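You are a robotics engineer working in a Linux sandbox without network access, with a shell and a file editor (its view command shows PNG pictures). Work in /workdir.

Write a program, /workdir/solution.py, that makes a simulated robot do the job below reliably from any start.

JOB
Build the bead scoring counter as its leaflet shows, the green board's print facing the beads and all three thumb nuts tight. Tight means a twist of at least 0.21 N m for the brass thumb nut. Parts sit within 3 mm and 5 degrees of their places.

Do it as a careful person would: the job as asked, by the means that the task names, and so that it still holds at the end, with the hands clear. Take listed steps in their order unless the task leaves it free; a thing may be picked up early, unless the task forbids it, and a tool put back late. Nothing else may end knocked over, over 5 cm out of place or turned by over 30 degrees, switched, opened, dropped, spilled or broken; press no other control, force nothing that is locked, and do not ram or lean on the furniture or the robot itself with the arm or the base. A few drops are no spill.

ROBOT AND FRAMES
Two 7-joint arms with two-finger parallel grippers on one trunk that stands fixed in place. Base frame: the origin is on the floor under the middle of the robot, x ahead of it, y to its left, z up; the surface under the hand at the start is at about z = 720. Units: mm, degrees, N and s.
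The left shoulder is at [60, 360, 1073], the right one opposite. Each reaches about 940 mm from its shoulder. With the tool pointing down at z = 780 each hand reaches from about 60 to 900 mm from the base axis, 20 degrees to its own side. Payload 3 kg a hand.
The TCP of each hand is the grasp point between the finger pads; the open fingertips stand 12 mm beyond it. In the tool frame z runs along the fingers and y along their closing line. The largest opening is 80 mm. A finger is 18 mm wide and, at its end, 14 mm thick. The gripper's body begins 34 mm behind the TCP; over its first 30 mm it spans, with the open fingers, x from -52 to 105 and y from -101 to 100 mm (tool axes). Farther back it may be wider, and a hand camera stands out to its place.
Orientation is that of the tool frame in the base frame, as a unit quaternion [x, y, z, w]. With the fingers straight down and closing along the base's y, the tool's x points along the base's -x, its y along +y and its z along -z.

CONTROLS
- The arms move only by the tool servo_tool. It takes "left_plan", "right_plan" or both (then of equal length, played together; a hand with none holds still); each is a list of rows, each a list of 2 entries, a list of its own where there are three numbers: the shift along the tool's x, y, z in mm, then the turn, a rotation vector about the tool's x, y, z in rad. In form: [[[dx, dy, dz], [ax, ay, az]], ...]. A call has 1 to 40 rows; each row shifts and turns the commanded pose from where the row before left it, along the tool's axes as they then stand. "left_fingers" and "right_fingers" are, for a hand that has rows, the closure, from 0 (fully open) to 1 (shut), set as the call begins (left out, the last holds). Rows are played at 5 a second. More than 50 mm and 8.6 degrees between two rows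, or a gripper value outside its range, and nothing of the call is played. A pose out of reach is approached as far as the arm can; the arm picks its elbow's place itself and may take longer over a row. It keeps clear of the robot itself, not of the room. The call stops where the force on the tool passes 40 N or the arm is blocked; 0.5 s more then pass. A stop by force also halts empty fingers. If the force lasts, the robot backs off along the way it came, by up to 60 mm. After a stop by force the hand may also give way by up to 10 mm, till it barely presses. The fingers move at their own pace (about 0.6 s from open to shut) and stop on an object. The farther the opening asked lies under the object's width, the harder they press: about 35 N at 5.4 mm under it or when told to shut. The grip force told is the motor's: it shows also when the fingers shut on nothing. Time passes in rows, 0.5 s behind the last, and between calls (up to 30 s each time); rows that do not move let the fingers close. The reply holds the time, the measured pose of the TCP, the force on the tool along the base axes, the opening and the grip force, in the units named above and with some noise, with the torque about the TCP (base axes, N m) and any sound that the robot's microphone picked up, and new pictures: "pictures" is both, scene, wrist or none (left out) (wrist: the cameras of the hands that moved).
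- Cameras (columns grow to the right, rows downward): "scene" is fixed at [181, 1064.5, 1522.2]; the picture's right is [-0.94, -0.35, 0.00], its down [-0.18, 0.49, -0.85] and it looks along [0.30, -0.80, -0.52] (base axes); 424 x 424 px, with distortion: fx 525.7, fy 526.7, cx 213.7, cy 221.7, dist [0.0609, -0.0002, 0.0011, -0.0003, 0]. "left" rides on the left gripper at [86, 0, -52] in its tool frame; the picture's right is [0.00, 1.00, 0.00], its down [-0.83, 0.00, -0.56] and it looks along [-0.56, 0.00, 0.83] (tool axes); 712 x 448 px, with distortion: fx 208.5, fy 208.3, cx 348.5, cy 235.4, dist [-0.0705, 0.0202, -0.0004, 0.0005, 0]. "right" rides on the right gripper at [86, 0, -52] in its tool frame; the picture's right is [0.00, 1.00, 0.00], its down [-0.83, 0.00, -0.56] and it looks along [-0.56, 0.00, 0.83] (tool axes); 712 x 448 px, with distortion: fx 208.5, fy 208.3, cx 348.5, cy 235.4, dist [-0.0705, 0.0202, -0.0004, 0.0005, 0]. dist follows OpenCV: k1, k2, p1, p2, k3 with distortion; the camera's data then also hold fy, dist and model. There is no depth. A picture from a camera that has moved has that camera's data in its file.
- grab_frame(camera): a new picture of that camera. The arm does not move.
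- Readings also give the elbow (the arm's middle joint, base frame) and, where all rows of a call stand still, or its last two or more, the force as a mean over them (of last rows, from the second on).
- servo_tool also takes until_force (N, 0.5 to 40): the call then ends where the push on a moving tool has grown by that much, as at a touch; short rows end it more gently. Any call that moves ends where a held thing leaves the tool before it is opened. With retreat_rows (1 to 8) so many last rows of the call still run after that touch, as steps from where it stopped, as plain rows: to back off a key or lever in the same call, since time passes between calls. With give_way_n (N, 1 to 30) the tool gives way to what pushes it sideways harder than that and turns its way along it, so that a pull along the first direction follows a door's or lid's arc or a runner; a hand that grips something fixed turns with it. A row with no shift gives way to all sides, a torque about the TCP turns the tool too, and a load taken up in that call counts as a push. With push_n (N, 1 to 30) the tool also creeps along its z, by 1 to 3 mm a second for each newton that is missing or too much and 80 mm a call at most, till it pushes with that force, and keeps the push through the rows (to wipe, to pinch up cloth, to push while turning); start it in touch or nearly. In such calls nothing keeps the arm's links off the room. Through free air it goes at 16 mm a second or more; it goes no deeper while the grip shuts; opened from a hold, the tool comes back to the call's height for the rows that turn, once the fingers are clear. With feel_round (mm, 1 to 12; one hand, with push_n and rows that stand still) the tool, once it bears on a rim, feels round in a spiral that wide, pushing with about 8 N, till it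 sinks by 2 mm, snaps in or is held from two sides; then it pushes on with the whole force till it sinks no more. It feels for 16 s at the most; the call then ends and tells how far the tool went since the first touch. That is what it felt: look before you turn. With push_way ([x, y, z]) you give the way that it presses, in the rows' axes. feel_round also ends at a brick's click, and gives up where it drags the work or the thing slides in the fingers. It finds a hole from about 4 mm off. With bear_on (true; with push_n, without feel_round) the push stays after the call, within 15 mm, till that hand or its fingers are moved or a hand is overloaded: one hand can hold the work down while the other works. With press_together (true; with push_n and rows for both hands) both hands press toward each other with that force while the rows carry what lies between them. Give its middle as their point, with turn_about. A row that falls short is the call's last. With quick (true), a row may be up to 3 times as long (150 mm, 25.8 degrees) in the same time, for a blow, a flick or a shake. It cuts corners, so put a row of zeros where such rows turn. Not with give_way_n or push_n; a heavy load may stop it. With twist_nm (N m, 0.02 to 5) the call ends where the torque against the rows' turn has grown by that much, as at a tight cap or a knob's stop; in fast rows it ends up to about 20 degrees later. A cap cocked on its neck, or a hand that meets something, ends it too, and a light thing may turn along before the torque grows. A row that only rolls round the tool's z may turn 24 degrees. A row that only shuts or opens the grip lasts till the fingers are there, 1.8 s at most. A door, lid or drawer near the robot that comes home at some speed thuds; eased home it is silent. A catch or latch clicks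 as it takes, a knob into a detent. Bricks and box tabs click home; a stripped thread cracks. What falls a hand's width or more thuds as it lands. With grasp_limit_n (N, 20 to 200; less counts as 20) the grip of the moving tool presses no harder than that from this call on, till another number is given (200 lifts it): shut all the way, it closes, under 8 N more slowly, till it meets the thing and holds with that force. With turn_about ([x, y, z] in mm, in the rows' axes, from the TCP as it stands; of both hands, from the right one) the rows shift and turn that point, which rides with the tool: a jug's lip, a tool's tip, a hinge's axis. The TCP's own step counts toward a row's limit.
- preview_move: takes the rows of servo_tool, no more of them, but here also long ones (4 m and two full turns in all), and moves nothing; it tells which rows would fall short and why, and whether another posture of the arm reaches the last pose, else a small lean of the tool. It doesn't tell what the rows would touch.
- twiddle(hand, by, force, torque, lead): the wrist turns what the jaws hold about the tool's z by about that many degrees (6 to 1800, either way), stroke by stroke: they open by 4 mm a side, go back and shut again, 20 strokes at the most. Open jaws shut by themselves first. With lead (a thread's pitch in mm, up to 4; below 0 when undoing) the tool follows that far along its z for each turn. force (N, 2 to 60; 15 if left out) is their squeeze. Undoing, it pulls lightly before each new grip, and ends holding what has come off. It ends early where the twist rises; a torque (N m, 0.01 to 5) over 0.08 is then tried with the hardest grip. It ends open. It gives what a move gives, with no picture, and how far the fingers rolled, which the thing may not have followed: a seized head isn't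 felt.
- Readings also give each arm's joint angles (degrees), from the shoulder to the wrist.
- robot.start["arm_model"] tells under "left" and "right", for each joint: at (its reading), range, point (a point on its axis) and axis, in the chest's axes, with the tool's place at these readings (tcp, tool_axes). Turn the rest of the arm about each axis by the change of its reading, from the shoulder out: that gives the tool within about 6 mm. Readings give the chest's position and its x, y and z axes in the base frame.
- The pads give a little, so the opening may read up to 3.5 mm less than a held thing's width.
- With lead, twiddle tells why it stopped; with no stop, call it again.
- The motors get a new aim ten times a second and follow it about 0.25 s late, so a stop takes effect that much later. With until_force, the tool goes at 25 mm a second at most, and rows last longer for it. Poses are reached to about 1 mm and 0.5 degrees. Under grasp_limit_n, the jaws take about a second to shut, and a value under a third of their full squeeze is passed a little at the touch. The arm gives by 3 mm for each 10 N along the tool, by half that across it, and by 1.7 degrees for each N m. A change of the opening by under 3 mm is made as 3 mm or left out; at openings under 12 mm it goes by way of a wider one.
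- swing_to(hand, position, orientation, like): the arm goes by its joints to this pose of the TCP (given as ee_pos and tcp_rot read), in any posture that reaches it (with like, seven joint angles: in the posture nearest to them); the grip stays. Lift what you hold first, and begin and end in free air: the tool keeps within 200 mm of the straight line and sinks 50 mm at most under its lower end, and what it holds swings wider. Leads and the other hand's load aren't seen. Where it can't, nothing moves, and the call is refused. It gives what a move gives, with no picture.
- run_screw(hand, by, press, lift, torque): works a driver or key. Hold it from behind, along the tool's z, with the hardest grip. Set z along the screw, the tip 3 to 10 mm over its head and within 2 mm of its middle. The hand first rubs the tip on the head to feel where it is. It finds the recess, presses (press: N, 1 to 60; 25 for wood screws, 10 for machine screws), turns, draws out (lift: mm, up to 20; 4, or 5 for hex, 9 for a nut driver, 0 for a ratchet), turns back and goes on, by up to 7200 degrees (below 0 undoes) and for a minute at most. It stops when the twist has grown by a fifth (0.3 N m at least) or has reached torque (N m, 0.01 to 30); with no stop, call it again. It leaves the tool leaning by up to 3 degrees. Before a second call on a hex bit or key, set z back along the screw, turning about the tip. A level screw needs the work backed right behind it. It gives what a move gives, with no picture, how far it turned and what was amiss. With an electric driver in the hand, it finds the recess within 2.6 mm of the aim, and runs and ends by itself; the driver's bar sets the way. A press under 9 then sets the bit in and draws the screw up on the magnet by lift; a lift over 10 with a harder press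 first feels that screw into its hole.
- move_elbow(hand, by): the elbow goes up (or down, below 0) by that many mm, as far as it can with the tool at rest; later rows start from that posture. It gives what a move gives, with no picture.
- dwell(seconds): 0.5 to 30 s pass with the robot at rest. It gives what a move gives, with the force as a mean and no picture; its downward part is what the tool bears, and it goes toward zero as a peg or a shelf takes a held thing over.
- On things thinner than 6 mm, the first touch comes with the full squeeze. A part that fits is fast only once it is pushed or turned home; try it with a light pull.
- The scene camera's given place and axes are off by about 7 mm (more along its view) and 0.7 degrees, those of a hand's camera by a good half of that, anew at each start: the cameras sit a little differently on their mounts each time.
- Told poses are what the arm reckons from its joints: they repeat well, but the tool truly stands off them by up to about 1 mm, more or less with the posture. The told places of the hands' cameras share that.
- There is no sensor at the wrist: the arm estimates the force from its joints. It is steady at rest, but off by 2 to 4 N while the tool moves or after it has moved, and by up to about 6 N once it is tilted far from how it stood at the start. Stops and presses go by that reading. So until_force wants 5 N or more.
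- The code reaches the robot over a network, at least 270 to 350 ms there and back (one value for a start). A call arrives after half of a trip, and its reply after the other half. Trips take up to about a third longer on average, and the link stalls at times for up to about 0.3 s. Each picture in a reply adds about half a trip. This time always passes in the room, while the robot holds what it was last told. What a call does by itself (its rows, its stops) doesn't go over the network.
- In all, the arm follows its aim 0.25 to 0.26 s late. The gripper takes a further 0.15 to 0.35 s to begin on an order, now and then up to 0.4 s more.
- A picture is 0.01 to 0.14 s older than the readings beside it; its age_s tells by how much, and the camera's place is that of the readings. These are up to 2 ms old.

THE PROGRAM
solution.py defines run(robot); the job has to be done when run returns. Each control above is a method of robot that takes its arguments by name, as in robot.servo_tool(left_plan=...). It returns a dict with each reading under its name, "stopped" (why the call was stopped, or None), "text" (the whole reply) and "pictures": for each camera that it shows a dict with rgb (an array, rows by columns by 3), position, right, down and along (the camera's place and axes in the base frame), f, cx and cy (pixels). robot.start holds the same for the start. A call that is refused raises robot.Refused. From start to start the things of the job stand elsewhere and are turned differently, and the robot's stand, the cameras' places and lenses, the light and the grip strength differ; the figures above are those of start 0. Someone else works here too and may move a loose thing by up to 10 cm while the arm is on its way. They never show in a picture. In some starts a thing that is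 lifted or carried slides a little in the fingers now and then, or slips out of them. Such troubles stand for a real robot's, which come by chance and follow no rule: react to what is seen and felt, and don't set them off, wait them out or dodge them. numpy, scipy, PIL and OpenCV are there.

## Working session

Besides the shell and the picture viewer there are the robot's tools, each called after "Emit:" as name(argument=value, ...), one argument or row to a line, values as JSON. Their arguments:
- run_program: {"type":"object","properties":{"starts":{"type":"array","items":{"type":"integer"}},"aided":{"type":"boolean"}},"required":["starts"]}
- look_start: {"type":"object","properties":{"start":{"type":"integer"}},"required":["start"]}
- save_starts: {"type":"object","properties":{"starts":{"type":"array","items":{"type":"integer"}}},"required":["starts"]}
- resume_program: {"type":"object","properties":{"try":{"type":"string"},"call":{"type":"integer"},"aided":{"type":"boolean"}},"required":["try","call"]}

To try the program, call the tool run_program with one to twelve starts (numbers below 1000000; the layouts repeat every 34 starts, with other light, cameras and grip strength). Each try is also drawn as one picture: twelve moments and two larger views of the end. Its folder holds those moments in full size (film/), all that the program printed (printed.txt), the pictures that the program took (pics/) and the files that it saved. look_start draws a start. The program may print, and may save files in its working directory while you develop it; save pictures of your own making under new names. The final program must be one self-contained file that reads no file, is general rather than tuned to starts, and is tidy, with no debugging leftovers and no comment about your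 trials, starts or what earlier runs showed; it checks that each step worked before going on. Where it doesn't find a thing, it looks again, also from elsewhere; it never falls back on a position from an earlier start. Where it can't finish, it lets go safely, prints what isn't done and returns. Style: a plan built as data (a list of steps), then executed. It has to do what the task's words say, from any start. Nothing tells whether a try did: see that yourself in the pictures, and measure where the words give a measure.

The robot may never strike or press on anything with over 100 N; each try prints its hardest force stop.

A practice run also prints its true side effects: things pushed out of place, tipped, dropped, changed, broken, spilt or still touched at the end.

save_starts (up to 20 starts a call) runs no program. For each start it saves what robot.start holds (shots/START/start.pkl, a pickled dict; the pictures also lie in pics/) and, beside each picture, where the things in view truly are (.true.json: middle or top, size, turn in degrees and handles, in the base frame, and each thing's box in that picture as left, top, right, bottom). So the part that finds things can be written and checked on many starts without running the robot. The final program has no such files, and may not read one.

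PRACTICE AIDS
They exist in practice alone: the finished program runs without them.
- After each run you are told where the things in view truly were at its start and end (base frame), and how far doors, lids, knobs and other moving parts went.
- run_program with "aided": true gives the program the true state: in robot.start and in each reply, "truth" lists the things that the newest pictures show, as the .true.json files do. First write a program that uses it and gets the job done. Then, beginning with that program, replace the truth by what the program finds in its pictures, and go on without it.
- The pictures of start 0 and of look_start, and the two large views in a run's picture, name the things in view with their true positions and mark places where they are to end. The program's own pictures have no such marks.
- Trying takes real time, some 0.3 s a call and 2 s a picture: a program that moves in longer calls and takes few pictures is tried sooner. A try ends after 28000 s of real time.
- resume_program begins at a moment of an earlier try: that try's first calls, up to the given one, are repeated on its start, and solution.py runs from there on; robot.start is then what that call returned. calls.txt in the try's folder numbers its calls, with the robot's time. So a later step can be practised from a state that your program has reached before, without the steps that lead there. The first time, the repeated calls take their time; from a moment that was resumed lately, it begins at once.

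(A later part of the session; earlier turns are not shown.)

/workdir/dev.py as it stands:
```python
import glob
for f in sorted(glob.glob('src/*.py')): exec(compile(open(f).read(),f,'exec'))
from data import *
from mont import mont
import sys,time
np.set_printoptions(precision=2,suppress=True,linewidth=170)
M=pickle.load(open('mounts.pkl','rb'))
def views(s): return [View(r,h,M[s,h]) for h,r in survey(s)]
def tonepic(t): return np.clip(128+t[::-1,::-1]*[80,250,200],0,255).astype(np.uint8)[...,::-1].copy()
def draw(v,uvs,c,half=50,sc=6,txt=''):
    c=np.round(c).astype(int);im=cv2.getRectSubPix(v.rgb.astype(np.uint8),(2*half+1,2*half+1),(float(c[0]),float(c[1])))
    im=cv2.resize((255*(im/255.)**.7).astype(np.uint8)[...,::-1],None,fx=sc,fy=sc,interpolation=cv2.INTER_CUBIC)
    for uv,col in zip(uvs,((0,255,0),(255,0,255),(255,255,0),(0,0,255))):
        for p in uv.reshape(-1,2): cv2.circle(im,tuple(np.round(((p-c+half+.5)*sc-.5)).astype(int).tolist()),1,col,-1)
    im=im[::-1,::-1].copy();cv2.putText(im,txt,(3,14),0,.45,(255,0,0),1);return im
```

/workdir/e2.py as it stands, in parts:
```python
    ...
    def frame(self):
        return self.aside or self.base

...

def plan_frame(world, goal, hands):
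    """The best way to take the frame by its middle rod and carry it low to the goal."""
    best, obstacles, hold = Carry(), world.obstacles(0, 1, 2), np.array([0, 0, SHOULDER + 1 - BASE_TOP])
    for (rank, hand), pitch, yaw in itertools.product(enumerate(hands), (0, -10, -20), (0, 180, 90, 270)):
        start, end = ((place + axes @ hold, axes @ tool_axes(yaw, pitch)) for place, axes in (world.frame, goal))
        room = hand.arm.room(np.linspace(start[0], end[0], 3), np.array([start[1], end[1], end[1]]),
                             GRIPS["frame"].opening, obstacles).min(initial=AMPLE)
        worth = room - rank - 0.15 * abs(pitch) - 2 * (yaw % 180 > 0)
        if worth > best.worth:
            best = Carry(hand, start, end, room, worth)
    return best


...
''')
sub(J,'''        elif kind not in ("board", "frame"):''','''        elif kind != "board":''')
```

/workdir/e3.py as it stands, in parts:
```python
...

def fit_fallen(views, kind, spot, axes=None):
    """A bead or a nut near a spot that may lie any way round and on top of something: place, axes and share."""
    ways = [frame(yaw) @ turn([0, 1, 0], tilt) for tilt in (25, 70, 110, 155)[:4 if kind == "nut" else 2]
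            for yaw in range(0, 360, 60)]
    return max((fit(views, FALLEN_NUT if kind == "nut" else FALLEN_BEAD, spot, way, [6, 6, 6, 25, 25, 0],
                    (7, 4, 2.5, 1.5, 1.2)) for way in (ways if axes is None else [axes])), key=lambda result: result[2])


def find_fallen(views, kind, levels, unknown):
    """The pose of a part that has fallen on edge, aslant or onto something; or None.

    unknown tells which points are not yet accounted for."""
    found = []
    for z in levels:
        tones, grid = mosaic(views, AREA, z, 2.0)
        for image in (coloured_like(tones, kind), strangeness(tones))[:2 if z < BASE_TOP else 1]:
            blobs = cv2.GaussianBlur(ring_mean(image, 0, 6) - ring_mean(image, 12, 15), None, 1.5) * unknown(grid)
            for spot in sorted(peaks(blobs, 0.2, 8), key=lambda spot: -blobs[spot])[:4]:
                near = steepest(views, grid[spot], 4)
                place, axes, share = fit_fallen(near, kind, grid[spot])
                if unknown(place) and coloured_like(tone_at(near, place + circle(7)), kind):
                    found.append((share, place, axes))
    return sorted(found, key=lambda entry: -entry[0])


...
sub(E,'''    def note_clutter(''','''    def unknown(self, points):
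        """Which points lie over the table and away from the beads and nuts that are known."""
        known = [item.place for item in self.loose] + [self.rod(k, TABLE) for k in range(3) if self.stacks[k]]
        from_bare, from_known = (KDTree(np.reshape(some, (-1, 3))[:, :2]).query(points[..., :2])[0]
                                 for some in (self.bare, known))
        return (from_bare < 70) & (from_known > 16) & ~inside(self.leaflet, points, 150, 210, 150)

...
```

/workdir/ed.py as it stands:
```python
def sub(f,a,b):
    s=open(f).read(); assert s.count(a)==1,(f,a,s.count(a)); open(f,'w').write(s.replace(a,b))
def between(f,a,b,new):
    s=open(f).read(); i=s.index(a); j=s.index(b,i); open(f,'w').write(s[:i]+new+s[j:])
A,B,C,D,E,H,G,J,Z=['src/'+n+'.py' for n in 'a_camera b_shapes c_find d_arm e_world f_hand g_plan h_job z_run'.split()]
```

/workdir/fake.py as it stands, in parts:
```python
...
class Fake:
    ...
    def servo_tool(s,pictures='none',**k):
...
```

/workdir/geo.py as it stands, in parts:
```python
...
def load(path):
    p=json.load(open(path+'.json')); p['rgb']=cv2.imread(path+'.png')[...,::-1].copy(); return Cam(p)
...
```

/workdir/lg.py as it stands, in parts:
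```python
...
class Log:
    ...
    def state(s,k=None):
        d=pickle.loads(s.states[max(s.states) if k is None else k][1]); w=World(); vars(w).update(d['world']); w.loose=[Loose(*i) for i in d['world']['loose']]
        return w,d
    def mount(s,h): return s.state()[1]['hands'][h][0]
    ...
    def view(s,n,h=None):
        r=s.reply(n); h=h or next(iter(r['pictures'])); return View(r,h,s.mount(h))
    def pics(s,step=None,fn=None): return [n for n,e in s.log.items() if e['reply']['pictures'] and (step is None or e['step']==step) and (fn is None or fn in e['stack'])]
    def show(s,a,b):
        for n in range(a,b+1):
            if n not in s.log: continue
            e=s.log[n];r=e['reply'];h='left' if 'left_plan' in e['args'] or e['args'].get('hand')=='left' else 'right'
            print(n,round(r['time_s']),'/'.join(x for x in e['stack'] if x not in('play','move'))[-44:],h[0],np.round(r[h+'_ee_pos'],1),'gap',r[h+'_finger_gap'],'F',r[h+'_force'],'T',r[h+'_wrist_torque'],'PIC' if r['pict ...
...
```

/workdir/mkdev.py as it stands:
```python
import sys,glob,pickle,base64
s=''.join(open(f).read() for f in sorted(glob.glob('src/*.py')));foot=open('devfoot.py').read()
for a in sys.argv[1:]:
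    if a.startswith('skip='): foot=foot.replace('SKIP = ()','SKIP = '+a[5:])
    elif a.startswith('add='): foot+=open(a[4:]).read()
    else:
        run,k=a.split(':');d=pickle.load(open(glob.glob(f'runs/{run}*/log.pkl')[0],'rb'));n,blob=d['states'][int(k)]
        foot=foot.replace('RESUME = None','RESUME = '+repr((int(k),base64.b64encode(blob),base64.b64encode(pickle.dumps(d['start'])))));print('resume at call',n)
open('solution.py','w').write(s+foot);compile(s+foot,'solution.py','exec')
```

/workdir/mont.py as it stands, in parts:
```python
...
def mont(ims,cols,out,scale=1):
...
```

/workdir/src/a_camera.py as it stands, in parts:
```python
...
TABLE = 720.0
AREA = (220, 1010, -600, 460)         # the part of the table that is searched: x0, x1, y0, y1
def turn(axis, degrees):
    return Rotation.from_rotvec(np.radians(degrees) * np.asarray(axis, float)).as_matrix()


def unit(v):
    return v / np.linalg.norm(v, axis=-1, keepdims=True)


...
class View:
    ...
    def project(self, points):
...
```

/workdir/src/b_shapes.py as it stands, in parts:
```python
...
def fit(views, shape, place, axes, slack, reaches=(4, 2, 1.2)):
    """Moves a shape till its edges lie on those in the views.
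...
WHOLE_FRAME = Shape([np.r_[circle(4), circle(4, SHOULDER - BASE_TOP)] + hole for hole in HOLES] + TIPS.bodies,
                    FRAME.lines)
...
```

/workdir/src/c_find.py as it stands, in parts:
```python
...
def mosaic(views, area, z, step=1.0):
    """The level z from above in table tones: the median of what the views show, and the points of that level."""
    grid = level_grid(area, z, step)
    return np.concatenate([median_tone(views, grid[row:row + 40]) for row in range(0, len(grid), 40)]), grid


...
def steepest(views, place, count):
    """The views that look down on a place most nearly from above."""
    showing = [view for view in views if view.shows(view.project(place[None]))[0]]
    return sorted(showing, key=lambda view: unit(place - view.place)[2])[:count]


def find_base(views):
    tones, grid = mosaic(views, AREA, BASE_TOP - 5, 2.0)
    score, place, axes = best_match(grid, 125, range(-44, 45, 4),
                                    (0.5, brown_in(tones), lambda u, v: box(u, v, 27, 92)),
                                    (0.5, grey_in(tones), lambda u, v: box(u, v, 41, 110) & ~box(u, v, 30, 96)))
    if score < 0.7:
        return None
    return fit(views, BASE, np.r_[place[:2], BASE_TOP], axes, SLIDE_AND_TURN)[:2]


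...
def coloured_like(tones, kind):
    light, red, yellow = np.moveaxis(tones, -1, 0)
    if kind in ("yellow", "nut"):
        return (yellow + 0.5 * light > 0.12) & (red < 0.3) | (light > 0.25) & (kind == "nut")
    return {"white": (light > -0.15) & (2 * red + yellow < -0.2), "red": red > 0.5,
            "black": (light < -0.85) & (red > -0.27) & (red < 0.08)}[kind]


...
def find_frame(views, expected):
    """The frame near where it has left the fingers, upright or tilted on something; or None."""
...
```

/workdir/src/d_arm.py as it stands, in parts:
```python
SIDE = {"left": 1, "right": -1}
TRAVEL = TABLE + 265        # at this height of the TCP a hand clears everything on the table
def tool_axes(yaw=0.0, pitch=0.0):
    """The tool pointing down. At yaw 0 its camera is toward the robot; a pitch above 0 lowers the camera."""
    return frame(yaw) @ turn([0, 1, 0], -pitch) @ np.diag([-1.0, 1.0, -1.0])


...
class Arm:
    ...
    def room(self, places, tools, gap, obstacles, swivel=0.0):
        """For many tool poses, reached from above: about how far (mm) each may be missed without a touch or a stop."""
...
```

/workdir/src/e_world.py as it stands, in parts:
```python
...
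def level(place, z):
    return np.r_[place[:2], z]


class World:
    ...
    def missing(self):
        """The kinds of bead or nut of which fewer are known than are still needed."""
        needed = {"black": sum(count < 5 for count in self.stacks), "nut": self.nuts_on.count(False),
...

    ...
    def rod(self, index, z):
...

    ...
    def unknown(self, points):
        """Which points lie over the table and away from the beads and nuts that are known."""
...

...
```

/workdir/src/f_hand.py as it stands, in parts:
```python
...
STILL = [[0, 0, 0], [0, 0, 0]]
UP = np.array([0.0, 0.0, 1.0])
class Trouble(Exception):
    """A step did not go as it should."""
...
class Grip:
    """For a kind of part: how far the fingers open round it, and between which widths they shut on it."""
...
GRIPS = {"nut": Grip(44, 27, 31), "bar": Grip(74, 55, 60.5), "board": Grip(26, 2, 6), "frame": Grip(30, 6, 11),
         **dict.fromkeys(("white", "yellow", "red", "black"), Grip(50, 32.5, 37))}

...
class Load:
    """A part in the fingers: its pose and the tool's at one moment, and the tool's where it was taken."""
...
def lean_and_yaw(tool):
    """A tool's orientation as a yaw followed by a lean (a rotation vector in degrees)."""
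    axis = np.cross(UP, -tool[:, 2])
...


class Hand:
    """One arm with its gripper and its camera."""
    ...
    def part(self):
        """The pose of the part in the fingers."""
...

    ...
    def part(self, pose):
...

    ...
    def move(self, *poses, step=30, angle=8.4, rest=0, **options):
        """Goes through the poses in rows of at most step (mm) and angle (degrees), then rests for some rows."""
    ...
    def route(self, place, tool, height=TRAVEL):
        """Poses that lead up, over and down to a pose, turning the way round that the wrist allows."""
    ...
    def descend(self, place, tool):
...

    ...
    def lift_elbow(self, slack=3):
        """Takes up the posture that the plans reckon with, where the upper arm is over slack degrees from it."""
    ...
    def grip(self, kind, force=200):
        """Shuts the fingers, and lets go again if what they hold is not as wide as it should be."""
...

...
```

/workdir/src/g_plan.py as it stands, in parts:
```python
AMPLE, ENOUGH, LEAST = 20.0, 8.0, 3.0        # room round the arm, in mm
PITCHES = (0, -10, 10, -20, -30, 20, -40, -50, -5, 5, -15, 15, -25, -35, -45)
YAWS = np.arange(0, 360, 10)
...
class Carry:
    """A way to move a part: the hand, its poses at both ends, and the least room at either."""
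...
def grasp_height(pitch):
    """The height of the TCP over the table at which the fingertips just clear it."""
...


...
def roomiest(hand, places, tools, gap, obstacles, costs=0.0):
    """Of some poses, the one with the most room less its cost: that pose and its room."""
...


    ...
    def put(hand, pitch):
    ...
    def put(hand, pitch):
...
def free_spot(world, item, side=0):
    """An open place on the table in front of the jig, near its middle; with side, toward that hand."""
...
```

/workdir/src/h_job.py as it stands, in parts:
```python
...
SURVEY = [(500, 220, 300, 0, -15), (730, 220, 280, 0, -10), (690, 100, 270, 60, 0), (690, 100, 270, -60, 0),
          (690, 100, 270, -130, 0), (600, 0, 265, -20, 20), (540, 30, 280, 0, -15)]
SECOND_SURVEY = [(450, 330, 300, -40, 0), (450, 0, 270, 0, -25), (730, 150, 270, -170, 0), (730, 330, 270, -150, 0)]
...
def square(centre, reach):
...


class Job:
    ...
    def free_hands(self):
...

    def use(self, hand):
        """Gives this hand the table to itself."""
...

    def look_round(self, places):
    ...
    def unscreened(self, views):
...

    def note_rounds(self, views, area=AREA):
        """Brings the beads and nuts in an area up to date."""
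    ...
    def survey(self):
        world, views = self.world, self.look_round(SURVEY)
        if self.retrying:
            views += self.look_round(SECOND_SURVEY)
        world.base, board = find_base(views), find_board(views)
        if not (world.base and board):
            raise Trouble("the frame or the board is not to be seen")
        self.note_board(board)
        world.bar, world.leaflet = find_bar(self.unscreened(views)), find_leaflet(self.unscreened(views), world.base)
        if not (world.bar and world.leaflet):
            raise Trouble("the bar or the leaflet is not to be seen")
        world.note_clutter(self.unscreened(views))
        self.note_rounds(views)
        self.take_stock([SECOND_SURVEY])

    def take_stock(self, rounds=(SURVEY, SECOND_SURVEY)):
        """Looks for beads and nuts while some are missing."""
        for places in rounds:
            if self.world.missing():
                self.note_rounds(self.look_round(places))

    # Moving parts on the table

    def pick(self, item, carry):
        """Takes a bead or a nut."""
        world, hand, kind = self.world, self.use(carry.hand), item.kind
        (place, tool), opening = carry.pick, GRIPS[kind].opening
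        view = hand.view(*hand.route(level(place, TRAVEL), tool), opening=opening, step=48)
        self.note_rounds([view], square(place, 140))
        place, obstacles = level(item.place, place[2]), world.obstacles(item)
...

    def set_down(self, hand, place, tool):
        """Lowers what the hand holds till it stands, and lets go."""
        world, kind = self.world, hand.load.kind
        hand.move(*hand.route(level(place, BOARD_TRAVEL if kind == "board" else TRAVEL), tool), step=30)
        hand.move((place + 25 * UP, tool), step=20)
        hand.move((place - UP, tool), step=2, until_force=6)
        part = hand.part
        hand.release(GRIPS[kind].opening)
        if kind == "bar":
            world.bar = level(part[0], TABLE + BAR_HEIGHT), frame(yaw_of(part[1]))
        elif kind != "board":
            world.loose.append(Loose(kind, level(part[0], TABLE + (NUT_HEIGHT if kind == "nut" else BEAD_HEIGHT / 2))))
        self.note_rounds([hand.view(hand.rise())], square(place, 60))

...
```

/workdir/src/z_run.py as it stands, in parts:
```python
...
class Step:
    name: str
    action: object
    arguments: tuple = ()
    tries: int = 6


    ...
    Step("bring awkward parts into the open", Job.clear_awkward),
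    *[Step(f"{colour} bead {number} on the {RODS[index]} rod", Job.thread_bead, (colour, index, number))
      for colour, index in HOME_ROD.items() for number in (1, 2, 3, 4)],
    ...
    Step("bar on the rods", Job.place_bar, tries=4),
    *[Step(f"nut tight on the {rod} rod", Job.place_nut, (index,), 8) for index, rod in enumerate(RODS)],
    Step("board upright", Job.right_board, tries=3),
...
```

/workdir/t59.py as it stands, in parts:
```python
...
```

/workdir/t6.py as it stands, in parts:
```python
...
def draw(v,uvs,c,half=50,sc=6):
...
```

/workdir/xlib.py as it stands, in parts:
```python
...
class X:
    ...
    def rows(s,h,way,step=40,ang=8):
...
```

```bash
cd /workdir && cat > e4.py <<'E'
from ed import *
sub(C,'''    return sorted(found, key=lambda entry: -entry[0])
''','''    return max(found, key=lambda entry: entry[0])[1:] if found else None
''')
sub(C,'''                if unknown(place) and coloured_like(''','''                if share > 0.55 and unknown(place) and coloured_like(''')
sub(E,'''        """Which points lie over the table and away from the beads and nuts that are known."""
        known = [item.place for item in self.loose] + [self.rod(k, TABLE) for k in range(3) if self.stacks[k]]
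        from_bare, from_known = (KDTree(np.reshape(some, (-1, 3))[:, :2]).query(points[..., :2])[0]
                                 for some in (self.bare, known))
''','''        """Which points lie over the table, away from the rods and from the beads and nuts that are known."""
        known = np.array([item.place for item in self.loose] + [self.rod(k, TABLE) for k in range(3)])
        from_bare, from_known = (KDTree(some[:, :2]).query(points[..., :2])[0] for some in (self.bare, known))
''')
sub(H,'''         **dict.fromkeys(''','''         "fallen": Grip(46, 7, 37), **dict.fromkeys(''')
sub(G,'''def plan_frame(''','''def plan_rescue(world, pose, hands):
    """The best way to take a fallen bead or nut by its rim or its faces, and lay it down in the open as flat as can be."""
    best, obstacles, spot = Carry(), world.obstacles(), free_spot(world, None)
    axis, gap = pose[1][:, 2], GRIPS["fallen"].opening
    grips = [(level(pose[0], max(pose[0][2] + lift, TABLE + grasp_height(pitch))), tool_axes(yaw, pitch),
              lift + 0.1 * abs(pitch))
             for lift, pitch, yaw in itertools.product((1, 6), PITCHES[:8], YAWS)
             if not 0.12 < abs(frame(yaw)[:, 1] @ axis) < 0.96]
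    places, tools, costs = map(np.array, zip(*grips))
    for rank, hand in enumerate(hands):
        rooms = np.minimum(hand.arm.room(places, tools, gap, obstacles), ENOUGH + 4)
        for pitch, roll in ((0, 0), (-15, 0), (-30, 0), (-45, 0), (20, 0), (0, 20)):
            end, end_room = roomiest(hand, level(spot, TABLE + grasp_height(pitch) + 0.5 * roll),
                                     [tool_axes(yaw, pitch) @ turn([1, 0, 0], roll) for yaw in YAWS], gap, obstacles,
                                     0.01 * np.abs((YAWS + 180) % 360 - 180))
            least = np.minimum(rooms, end_room)
            worth = least - rank - 0.5 * costs + 6 * np.abs(axis @ tools @ end[1][2]) - 50 * (least < LEAST)
            k = worth.argmax()
            if worth[k] > best.worth:
                best = Carry(hand, (places[k], tools[k]), end, least[k], worth[k])
    return best


def plan_frame(''')
between(J,'''        self.take_stock([SECOND_SURVEY])''','''    # Moving parts on the table''','''        if world.missing():
            self.note_rounds(self.look_round(SECOND_SURVEY))

    def take_stock(self):
        """Looks for beads and nuts while some are missing."""
        world = self.world
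        for places in (SURVEY, SECOND_SURVEY):
            if world.missing():
                views = self.look_round(places)
                self.note_rounds(views)
                for kind in world.missing():
                    self.rescue(kind, self.unscreened(views))

''')
sub(J,'''    def set_down(self''','''    def rescue(self, kind, views):
        """Lays a bead or a nut flat in the open, if the views show that it has fallen awkwardly."""
        world, opening = self.world, GRIPS["fallen"].opening
        pose = find_fallen(views, kind, world.unknown)
        for closer_look in (True, True, False):
            carry = plan_rescue(world, pose, self.free_hands()) if pose else Carry()
            if carry.room < LEAST:
                return
            hand, (place, tool) = self.use(carry.hand), carry.pick
            hand.move(*hand.route(level(place, TRAVEL), tool), opening=opening, step=40)
            hand.lift_elbow()
            views = views + self.unscreened([hand.view((place + 55 * UP, tool))])
            if closer_look:
                *pose, share = fit_fallen(nearest(views, place, 4), kind, pose[0])
                pose = pose if share > 0.45 else None
        hand.descend(place, tool)
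        hand.grip("fallen")
        hand.load = Load("fallen", pose, hand.pose, carry.put)
        self.set_down(hand, *carry.put)

    def set_down(self''')
sub(J,'''        elif kind != "board":''','''        elif kind not in ("board", "fallen"):''')
sub(J,'''square(place, 60))''','''square(place, 80))''')
sub(C,'''def find_fallen(views, kind, levels, unknown):''','''def find_fallen(views, kind, unknown):''')
sub(C,'''    for z in levels:
        tones, grid = mosaic(views, AREA, z, 2.0)''','''    for z in (TABLE + 15, TABLE + 30):
        tones, grid = mosaic(views, AREA, z, 2.0)''')
sub(C,'''def fit_fallen(views, kind, spot, axes=None):''','''def fit_fallen(views, kind, spot):''')
sub(C,'''for way in (ways if axes is None else [axes])), key''','''for way in ways), key''')
sub(C,'''def find_base(''','''def nearest(views, place, count):
    """The views that show a place from nearest by."""
    return sorted(steepest(views, place, len(views)), key=lambda view: np.linalg.norm(place - view.place))[:count]


def find_base(''')
sub(Z,'''Job.thread_bead, (colour, index, number))''','''Job.thread_bead, (colour, index, number))''')
sub(Z,'''    tries: int = 6''','''    tries: int = 8''')
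sub(Z,'''Job.place_nut, (index,), 8)''','''Job.place_nut, (index,))''')
E
python e4.py && cat > t60.py <<'E'
from lg import *
cases=[('027_start57',None,[807,-74,737],[.87,.49,.1]),('025_start36',2,[599,-60,750],[.18,-.42,.89]),('025_start36',2,[425,-436,737],[.12,-.99,.07]),('025_start39',2,[538,-71,734],[-.99,-.14,0]),
('025_start40',2,[597,-274,728],[.37,.21,-.91]),('025_start40',2,[681,17,732],[.26,.72,-.65]),('025_start40',2,[666,49,736],[-.73,.33,.6]),('025_start40',2,[685,-190,742],[-.53,-.06,-.85]),('025_start46',2,[573,12,750],[-.3,-.44,.85]),('025_start46',2,[576,-72,757],[-.87,-.15,.48])]
for run,k,p,a in cases:
    L=Log(run);w=L.state(k)[0];p=np.array(p,float);a=unit(np.array(a,float))
    rob=types.SimpleNamespace(start=L.start);hands=[Hand(rob,h) for h in SIDE]
    x=unit(np.cross(a,[.1,.2,1]));pose=(p,np.c_[x,np.cross(a,x),a])
    t=time.time();c=plan_rescue(w,pose,hands)
    near=sorted((round(np.linalg.norm(i.place[:2]-p[:2])),i.kind) for i in w.loose)[:2]
    print(run,p,'rel base',(p-w.base[0]).round(),near,'room',round(c.room,1),end=' ')
    if c.hand: print(c.hand.name,c.pick[0],lean_and_yaw(c.pick[1]),'c.a',round(c.pick[1][:,1]@a,2),'flat',round((a@c.pick[1])@c.put[1][2],2),c.put[0],round(time.time()-t,1))
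    else: print()
E
python t60.py
```

```text
027_start57 [807. -74. 737.] rel base [207. -86.  -3.] [(177, 'black'), (259, 'nut')] room -3.3 right [807. -74. 738.] (array([ 5.  , -8.66,  0.  ]), np.float64(29.999999999949548)) c.a -0.01 flat -0.76 [440.    20.   736.85] 2.5
025_start36 [599. -60. 750.] rel base [ -1. -22.  10.] [(85, 'yellow'), (117, 'red')] room -13.8 right [599. -60. 751.] (array([-43.3, -25. ,   0. ]), np.float64(119.99999999993292)) c.a 0.05 flat 0.85 [460.   -40.   736.85] 2.8
025_start36 [ 425. -436.  737.] rel base [-175. -398.   -3.] [(116, 'nut'), (210, 'yellow')] room 12.0 right [ 425. -436.  738.] (array([0., 0., 0.]), np.float64(9.999999999999998)) c.a -1.0 flat 0.41 [460. -40. 744.] 1.4
025_start39 [538. -71. 734.] rel base [-62.  17.  -6.] [(30, 'nut'), (90, 'yellow')] room 10.1 left [538. -71. 735.] (array([0., 0., 0.]), np.float64(-170.0)) c.a -0.03 flat -0.5 [400.    60.   736.89] 1.6
025_start40 [ 597. -274.  728.] rel base [  -3. -235.  -12.] [(70, 'yellow'), (100, 'red')] room 9.1 right [ 597. -274.  734.] (array([0., 0., 0.]), np.float64(-160.00000000000003)) c.a -0.07 flat -0.99 [460.    20.   736.35] 2.4
025_start40 [681.  17. 732.] rel base [81. 56. -8.] [(11, 'white'), (51, 'yellow')] room 4.6 right [681.    17.   736.35] (array([-18.79,   6.84,   0.  ]), np.float64(69.99999999992974)) c.a 0.0 flat -0.91 [460.    20.   736.85] 1.3
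025_start40 [666.  49. 736.] rel base [66. 88. -4.] [(30, 'white'), (82, 'yellow')] room 9.5 left [666.  49. 742.] (array([ 6.84, 18.79,  0.  ]), np.float64(-20.000000000063327)) c.a 0.06 flat 0.73 [460.    20.   736.89] 2.3
025_start40 [ 685. -190.  742.] rel base [  85. -151.    2.] [(115, 'nut'), (150, 'red')] room -0.1 right [ 685. -190.  743.] (array([ 1.74, -9.85,  0.  ]), np.float64(-170.00000000005147)) c.a -0.03 flat -1.0 [460.    20.   736.85] 2.3
025_start46 [573.  12. 750.] rel base [-26.   0.  10.] [(66, 'yellow'), (76, 'white')] room -10.5 left [573.  12. 751.] (array([ 8.66, -5.  ,  0.  ]), np.float64(-120.00000000005048)) c.a -0.04 flat 1.0 [440.   -60.   736.35] 1.5
025_start46 [576. -72. 757.] rel base [-23. -84.  17.] [(61, 'nut'), (63, 'white')] room 4.4 left [576. -72. 758.] (array([  3.47, -19.7 ,   0.  ]), np.float64(-170.0000000000456)) c.a -0.0 flat 0.93 [440.   -60.   736.35] 1.3
```

```bash
cd /workdir && cat > t61.py <<'E'
from lg import *
L=Log('027_start57');w=L.state()[0];p=np.array([807,-74,737.])
print(w.leaflet,w.base[0],w.board,w.bar[0],np.sort(np.linalg.norm(w.clutter[:,:2]-p[:2],axis=1))[:3])
vs=[L.view(k) for k in L.pics(fn='take_stock')[-22:]]
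mont([draw(v,[],v.project(p),90,3) for v in nearest(vs,p,3)],3,'v/a.png',1)
E
python t61.py
```

```text
(array([834.06,  24.11, 722.  ]), array([[ 1.  ,  0.04,  0.  ],
       [-0.04,  1.  ,  0.  ],
       [ 0.  ,  0.  ,  1.  ]])) [600.06  12.11 740.  ] (array([ 735.87, -220.06,  883.5 ]), array([[ 1.  ,  0.02, -0.05],
       [-0.02,  1.  ,  0.  ],
       [ 0.05,  0.  ,  1.  ]])) [ 648.38 -227.    734.  ] [273.4  281.31 289.21]
```

View /workdir/v/a.png

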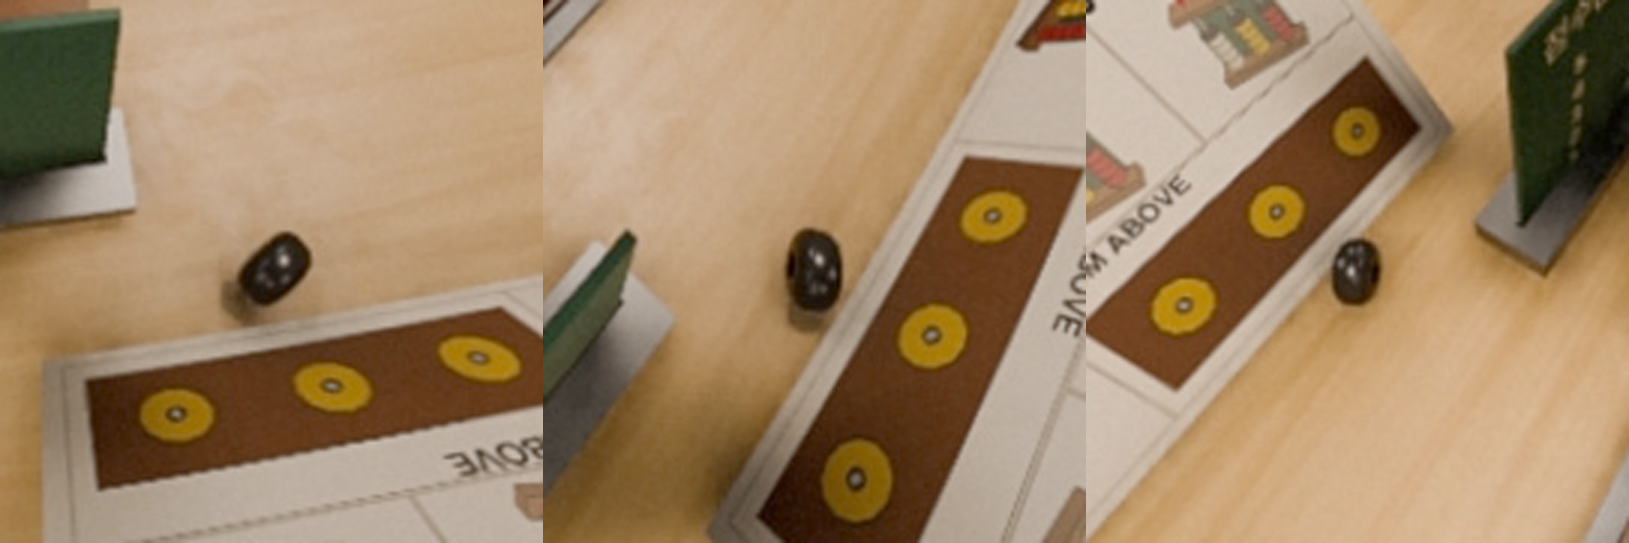

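```bash
cd /workdir && cat > e5.py <<'E'
from ed import *
between(G,'''    grips = [(level(pose[0], max(''','''    for rank, hand in enumerate(hands):
        rooms = np.minimum(hand.arm.room(places, tools, gap, obstacles), ENOUGH + 4)''','''    options = list(itertools.product((1, 6), PITCHES[:8], YAWS))
    places = np.array([level(pose[0], max(pose[0][2] + lift, TABLE + grasp_height(pitch))) for lift, pitch, _ in options])
    tools = np.array([tool_axes(yaw, pitch) for _, pitch, yaw in options])
    askew = np.sin(2 * np.arcsin(np.minimum(np.abs(tools[..., 1] @ axis), 1)))
    costs = np.abs(options) @ [0.5, 0.05, 0] + 5 * askew
''')
sub(G,'least - rank - 0.5 * costs','least - rank - costs')
E
python e5.py; python t60.py
```

```text
027_start57 [807. -74. 737.] rel base [207. -86.  -3.] [(177, 'black'), (259, 'nut')] room 4.9 right [807. -74. 743.] (array([ 3.42, -9.4 ,  0.  ]), np.float64(19.99999999994913)) c.a 0.16 flat -0.75 [440.    20.   736.85] 2.9
025_start36 [599. -60. 750.] rel base [ -1. -22.  10.] [(85, 'yellow'), (117, 'red')] room -3.1 left [599. -60. 751.] (array([  0., -40.,   0.]), np.float64(179.99999999996356)) c.a 0.42 flat 0.9 [460.   -40.   736.85] 3.7
025_start36 [ 425. -436.  737.] rel base [-175. -398.   -3.] [(116, 'nut'), (210, 'yellow')] room 12.0 right [ 425. -436.  738.] (array([0., 0., 0.]), np.float64(9.999999999999998)) c.a -1.0 flat 0.41 [460. -40. 744.] 2.7
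025_start39 [538. -71. 734.] rel base [-62.  17.  -6.] [(30, 'nut'), (90, 'yellow')] room 12.0 left [538.   -71.   736.35] (array([  0., -20.,   0.]), np.float64(-4.719298770434058e-11)) c.a -0.14 flat 0.76 [400.    60.   736.89] 3.5
025_start40 [ 597. -274.  728.] rel base [  -3. -235.  -12.] [(70, 'yellow'), (100, 'red')] room 12.0 right [ 597. -274.  734.] (array([0., 0., 0.]), np.float64(9.999999999999998)) c.a 0.14 flat -0.98 [460.    20.   736.89] 2.9
025_start40 [681.  17. 732.] rel base [81. 56. -8.] [(11, 'white'), (51, 'yellow')] room 7.9 right [681.    17.   736.35] (array([-17.32,  10.  ,   0.  ]), np.float64(59.99999999992889)) c.a 0.13 flat -0.9 [460.    20.   736.85] 3.8
025_start40 [666.  49. 736.] rel base [66. 88. -4.] [(30, 'white'), (82, 'yellow')] room 9.5 left [666.  49. 742.] (array([ 6.84, 18.79,  0.  ]), np.float64(-20.000000000063327)) c.a 0.06 flat 0.73 [460.    20.   736.89] 5.2
025_start40 [ 685. -190.  742.] rel base [  85. -151.    2.] [(115, 'nut'), (150, 'red')] room -0.1 right [ 685. -190.  743.] (array([ 1.74, -9.85,  0.  ]), np.float64(-170.00000000005147)) c.a -0.03 flat -1.0 [460.    20.   736.85] 3.1
025_start46 [573.  12. 750.] rel base [-26.   0.  10.] [(66, 'yellow'), (76, 'white')] room -3.5 left [573.  12. 751.] (array([ 10.26, -28.19,   0.  ]), np.float64(-160.00000000003763)) c.a 0.31 flat 0.95 [440. -60. 734.] 7.0
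025_start46 [576. -72. 757.] rel base [-23. -84.  17.] [(61, 'nut'), (63, 'white')] room 8.7 left [576. -72. 758.] (array([  0., -20.,   0.]), np.float64(179.9999999999528)) c.a 0.15 flat 0.92 [440.   -60.   736.35] 6.7
```

```bash
cd /workdir && python - <<'E'
from ed import *
sub(G,'itertools.product((1, 6), PITCHES[:8], YAWS)','itertools.product((1, 6, 10), PITCHES[:8], YAWS)')
E
cat > t62.py <<'E'
from lg import *
L=Log('027_start62');w=L.state(1)[0]
L.show(50,60)
ns=[n for n in L.pics() if 52<n<110]
for n in ns: print(n,L.log[n]['stack'][:3],L.view(n).tcp,end='\n')
E
python t62.py
```

```text
50 201 awkward/bring_into_open/return_frame/ease_in l [612.2 -35.8 895.5] gap 8.6 F [0.5, 1.1, -3.6] T [-0.11, 0.07, 0.06]  
51 202 awkward/bring_into_open/return_frame/ease_in l [616.4 -31.4 895.6] gap 8.6 F [-0.8, -1.6, -4.1] T [-0.22, 0.02, -0.1]  
52 204 awkward/bring_into_open/return_frame/ease_in l [613.6 -31.8 894.7] gap 0.0 F [-0.4, -0.7, -1.0] T [0.14, 0.08, -0.05]  stopped in row 3 (left hand): the held thing left 
53 205 recover/withdraw l [613.9 -31.4 894.7] gap 0.0 F [-0.6, -0.8, -0.6] T [0.15, -0.02, -0.08]  
54 206 recover/withdraw l [613.9 -31.4 894.7] gap 25.9 F [-0.6, -0.8, -0.6] T [0.15, -0.02, -0.08]  
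55 208 recover/withdraw l [613.4 -32.  925.3] gap 25.9 F [1.6, -0.7, 0.8] T [0.1, 0.22, -0.1]  
56 210 recover/withdraw l [613.7 -31.5 984.5] gap 25.9 F [-0.4, 0.5, 1.9] T [-0.05, -0.02, -0.11]  
57 212 recover/withdraw/lift_elbow l [613.4 -31.6 985.5] gap 25.9 F [1.7, -2.9, -1.8] T [0.29, 0.07, -0.21]  
58 213 recover/withdraw r [ 379.9 -520.1 1020.1] gap 79.9 F [-1.1, 0.3, 0.4] T [-0.03, -0.12, 0.12]  
59 214 recover/withdraw r [ 379.9 -520.2 1020.1] gap 79.9 F [-1.1, 0.3, 0.4] T [-0.03, -0.11, 0.13]  
60 215 recover/withdraw r [ 379.9 -520.2 1020.1] gap 79.9 F [-1.2, 0.3, 0.4] T [-0.03, -0.12, 0.13]  
62 ['thread_bead', 'fetch', 'pick'] [706.7 160.  985.8]
63 ['thread_bead', 'fetch', 'pick'] [706.6 160.7 789.4]
67 ['thread_bead', 'put_over_tips', 'view'] [600.4  24.5 938.5]
71 ['thread_bead', 'shows_bead', '<genexpr>'] [510.6  24.6 985.5]
72 ['thread_bead', 'shows_bead', '<genexpr>'] [470.   64.8 985.4]
81 ['recover', 'take_stock', 'look_round'] [ 500.2  220.1 1020.5]
82 ['recover', 'take_stock', 'look_round'] [730.7 219.6 999.4]
83 ['recover', 'take_stock', 'look_round'] [690.5  99.7 989.9]
84 ['recover', 'take_stock', 'look_round'] [690.1  99.6 990.1]
85 ['recover', 'take_stock', 'look_round'] [690.4  99.6 989.9]
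86 ['recover', 'take_stock', 'look_round'] [599.9   0.1 984.6]
87 ['recover', 'take_stock', 'look_round'] [ 540.4   29.9 1000.2]
90 ['recover', 'take_stock', 'look_round'] [ 499.7 -219.9 1019.3]
91 ['recover', 'take_stock', 'look_round'] [ 729.7 -219.3  999.8]
92 ['recover', 'take_stock', 'look_round'] [ 689.5 -100.   989.7]
93 ['recover', 'take_stock', 'look_round'] [689.8 -99.7 989.5]
94 ['recover', 'take_stock', 'look_round'] [689.4 -99.7 989.7]
95 ['recover', 'take_stock', 'look_round'] [599.3   0.4 984.5]
96 ['recover', 'take_stock', 'look_round'] [ 539.2  -30.  1000.2]
97 ['thread_bead', 'fetch', 'pick'] [529.5 132.8 984.6]
99 ['thread_bead', 'fetch', 'pick'] [530.6 132.8 788.8]
103 ['thread_bead', 'put_over_tips', 'view'] [599.9  24.4 939.3]
107 ['thread_bead', 'shows_bead', '<genexpr>'] [510.3  24.  984.8]
108 ['thread_bead', 'shows_bead', '<genexpr>'] [470.2 -16.1 985. ]
```

```bash
cd /workdir && cat > t62.py <<'E'
from lg import *
L=Log('027_start62');w=L.state(1)[0]
exp=(np.array([603,-33,749.]),w.base[1])
for ns in ((87,84,86),(87,83,95),(96,93,92),(71,83,86)):
    vs=[L.view(n) for n in ns];t=time.time();r=find_frame(vs,exp)
    print(ns,r and (r[0],Rotation.from_matrix(r[1]).as_rotvec()*57.3, fit(vs,WHOLE_FRAME,*r,[1,1,1,1,1,1])[2]),round(time.time()-t))
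vs=[L.view(n) for n in L.pics(step=0)[:7]]
r=find_frame([vs[6],vs[2],vs[5]],exp);print(r[0],Rotation.from_matrix(r[1]).as_rotvec()*57.3,w.base[0])
for v in vs: print(fit([v],WHOLE_FRAME,*w.base,[2,2,0,0,0,1])[2],end=' ')
print()
for n in (71,86,87): print(fit([L.view(n)],WHOLE_FRAME,*w.base,[2,2,0,0,0,1])[2],end=' ')
E
python t62.py
cat > add4.py <<'E'

_play=Hand.play; _st={}
def _p(self,rows,opening=None,look=False,**o):
    if self.load and self.load.kind=='frame' and not _st.get('done'):
        if 'k' not in _st: _st['k']=KK[int(abs(self.load.part[0][1]*1000+self.mount[0]*1e4))%len(KK)]; print('release at frame call',_st['k'])
        _st['k']-=1
        if _st['k']==0:
            _st['done']=True; h=max(1,len(rows)//2); self.robot.servo_tool(**{self.name+'_plan':rows[:h]})
            self.reply=self.robot.servo_tool(**{self.name+'_plan':(rows[h:h+3]+[STILL]*3)[:4],self.name+'_fingers':0.6})
            print('released',self.robot.n,self.pose[0]); self.aim=self.pose; self.load=None; raise Trouble('forced slip')
    return _play(self,rows,opening,look,**o)
Hand.play=_p
KK=[2,3,3,7,9,11,12,13]
E
python mkdev.py "skip=tuple(range(3,24))" add=add4.py
```

```text
(87, 84, 86) (array([597.84, -37.45, 746.14]), array([ -0.07, -12.08,  -0.18]), 0.6291391849517822) 9
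(87, 83, 95) (array([598.1 , -36.88, 745.03]), array([ -0.11, -12.17,  -0.21]), 0.5832928419113159) 5
(96, 93, 92) (array([598.15, -36.98, 745.73]), array([  0.01, -12.03,  -0.06]), 0.6689149141311646) 6
(71, 83, 86) (array([598.21, -37.41, 745.43]), array([ -0.09, -12.11,  -0.2 ]), 0.5684598684310913) 6
[600.19 -37.88 739.92] [-0.19  0.03 -0.11] [600.11 -37.6  740.  ]
0.5823849439620972 0.6453275680541992 0.5530303120613098 0.6561094522476196 0.6996427178382874 0.5602930188179016 0.6015011072158813 
0.2898758053779602 0.27567780017852783 0.33610114455223083 
```

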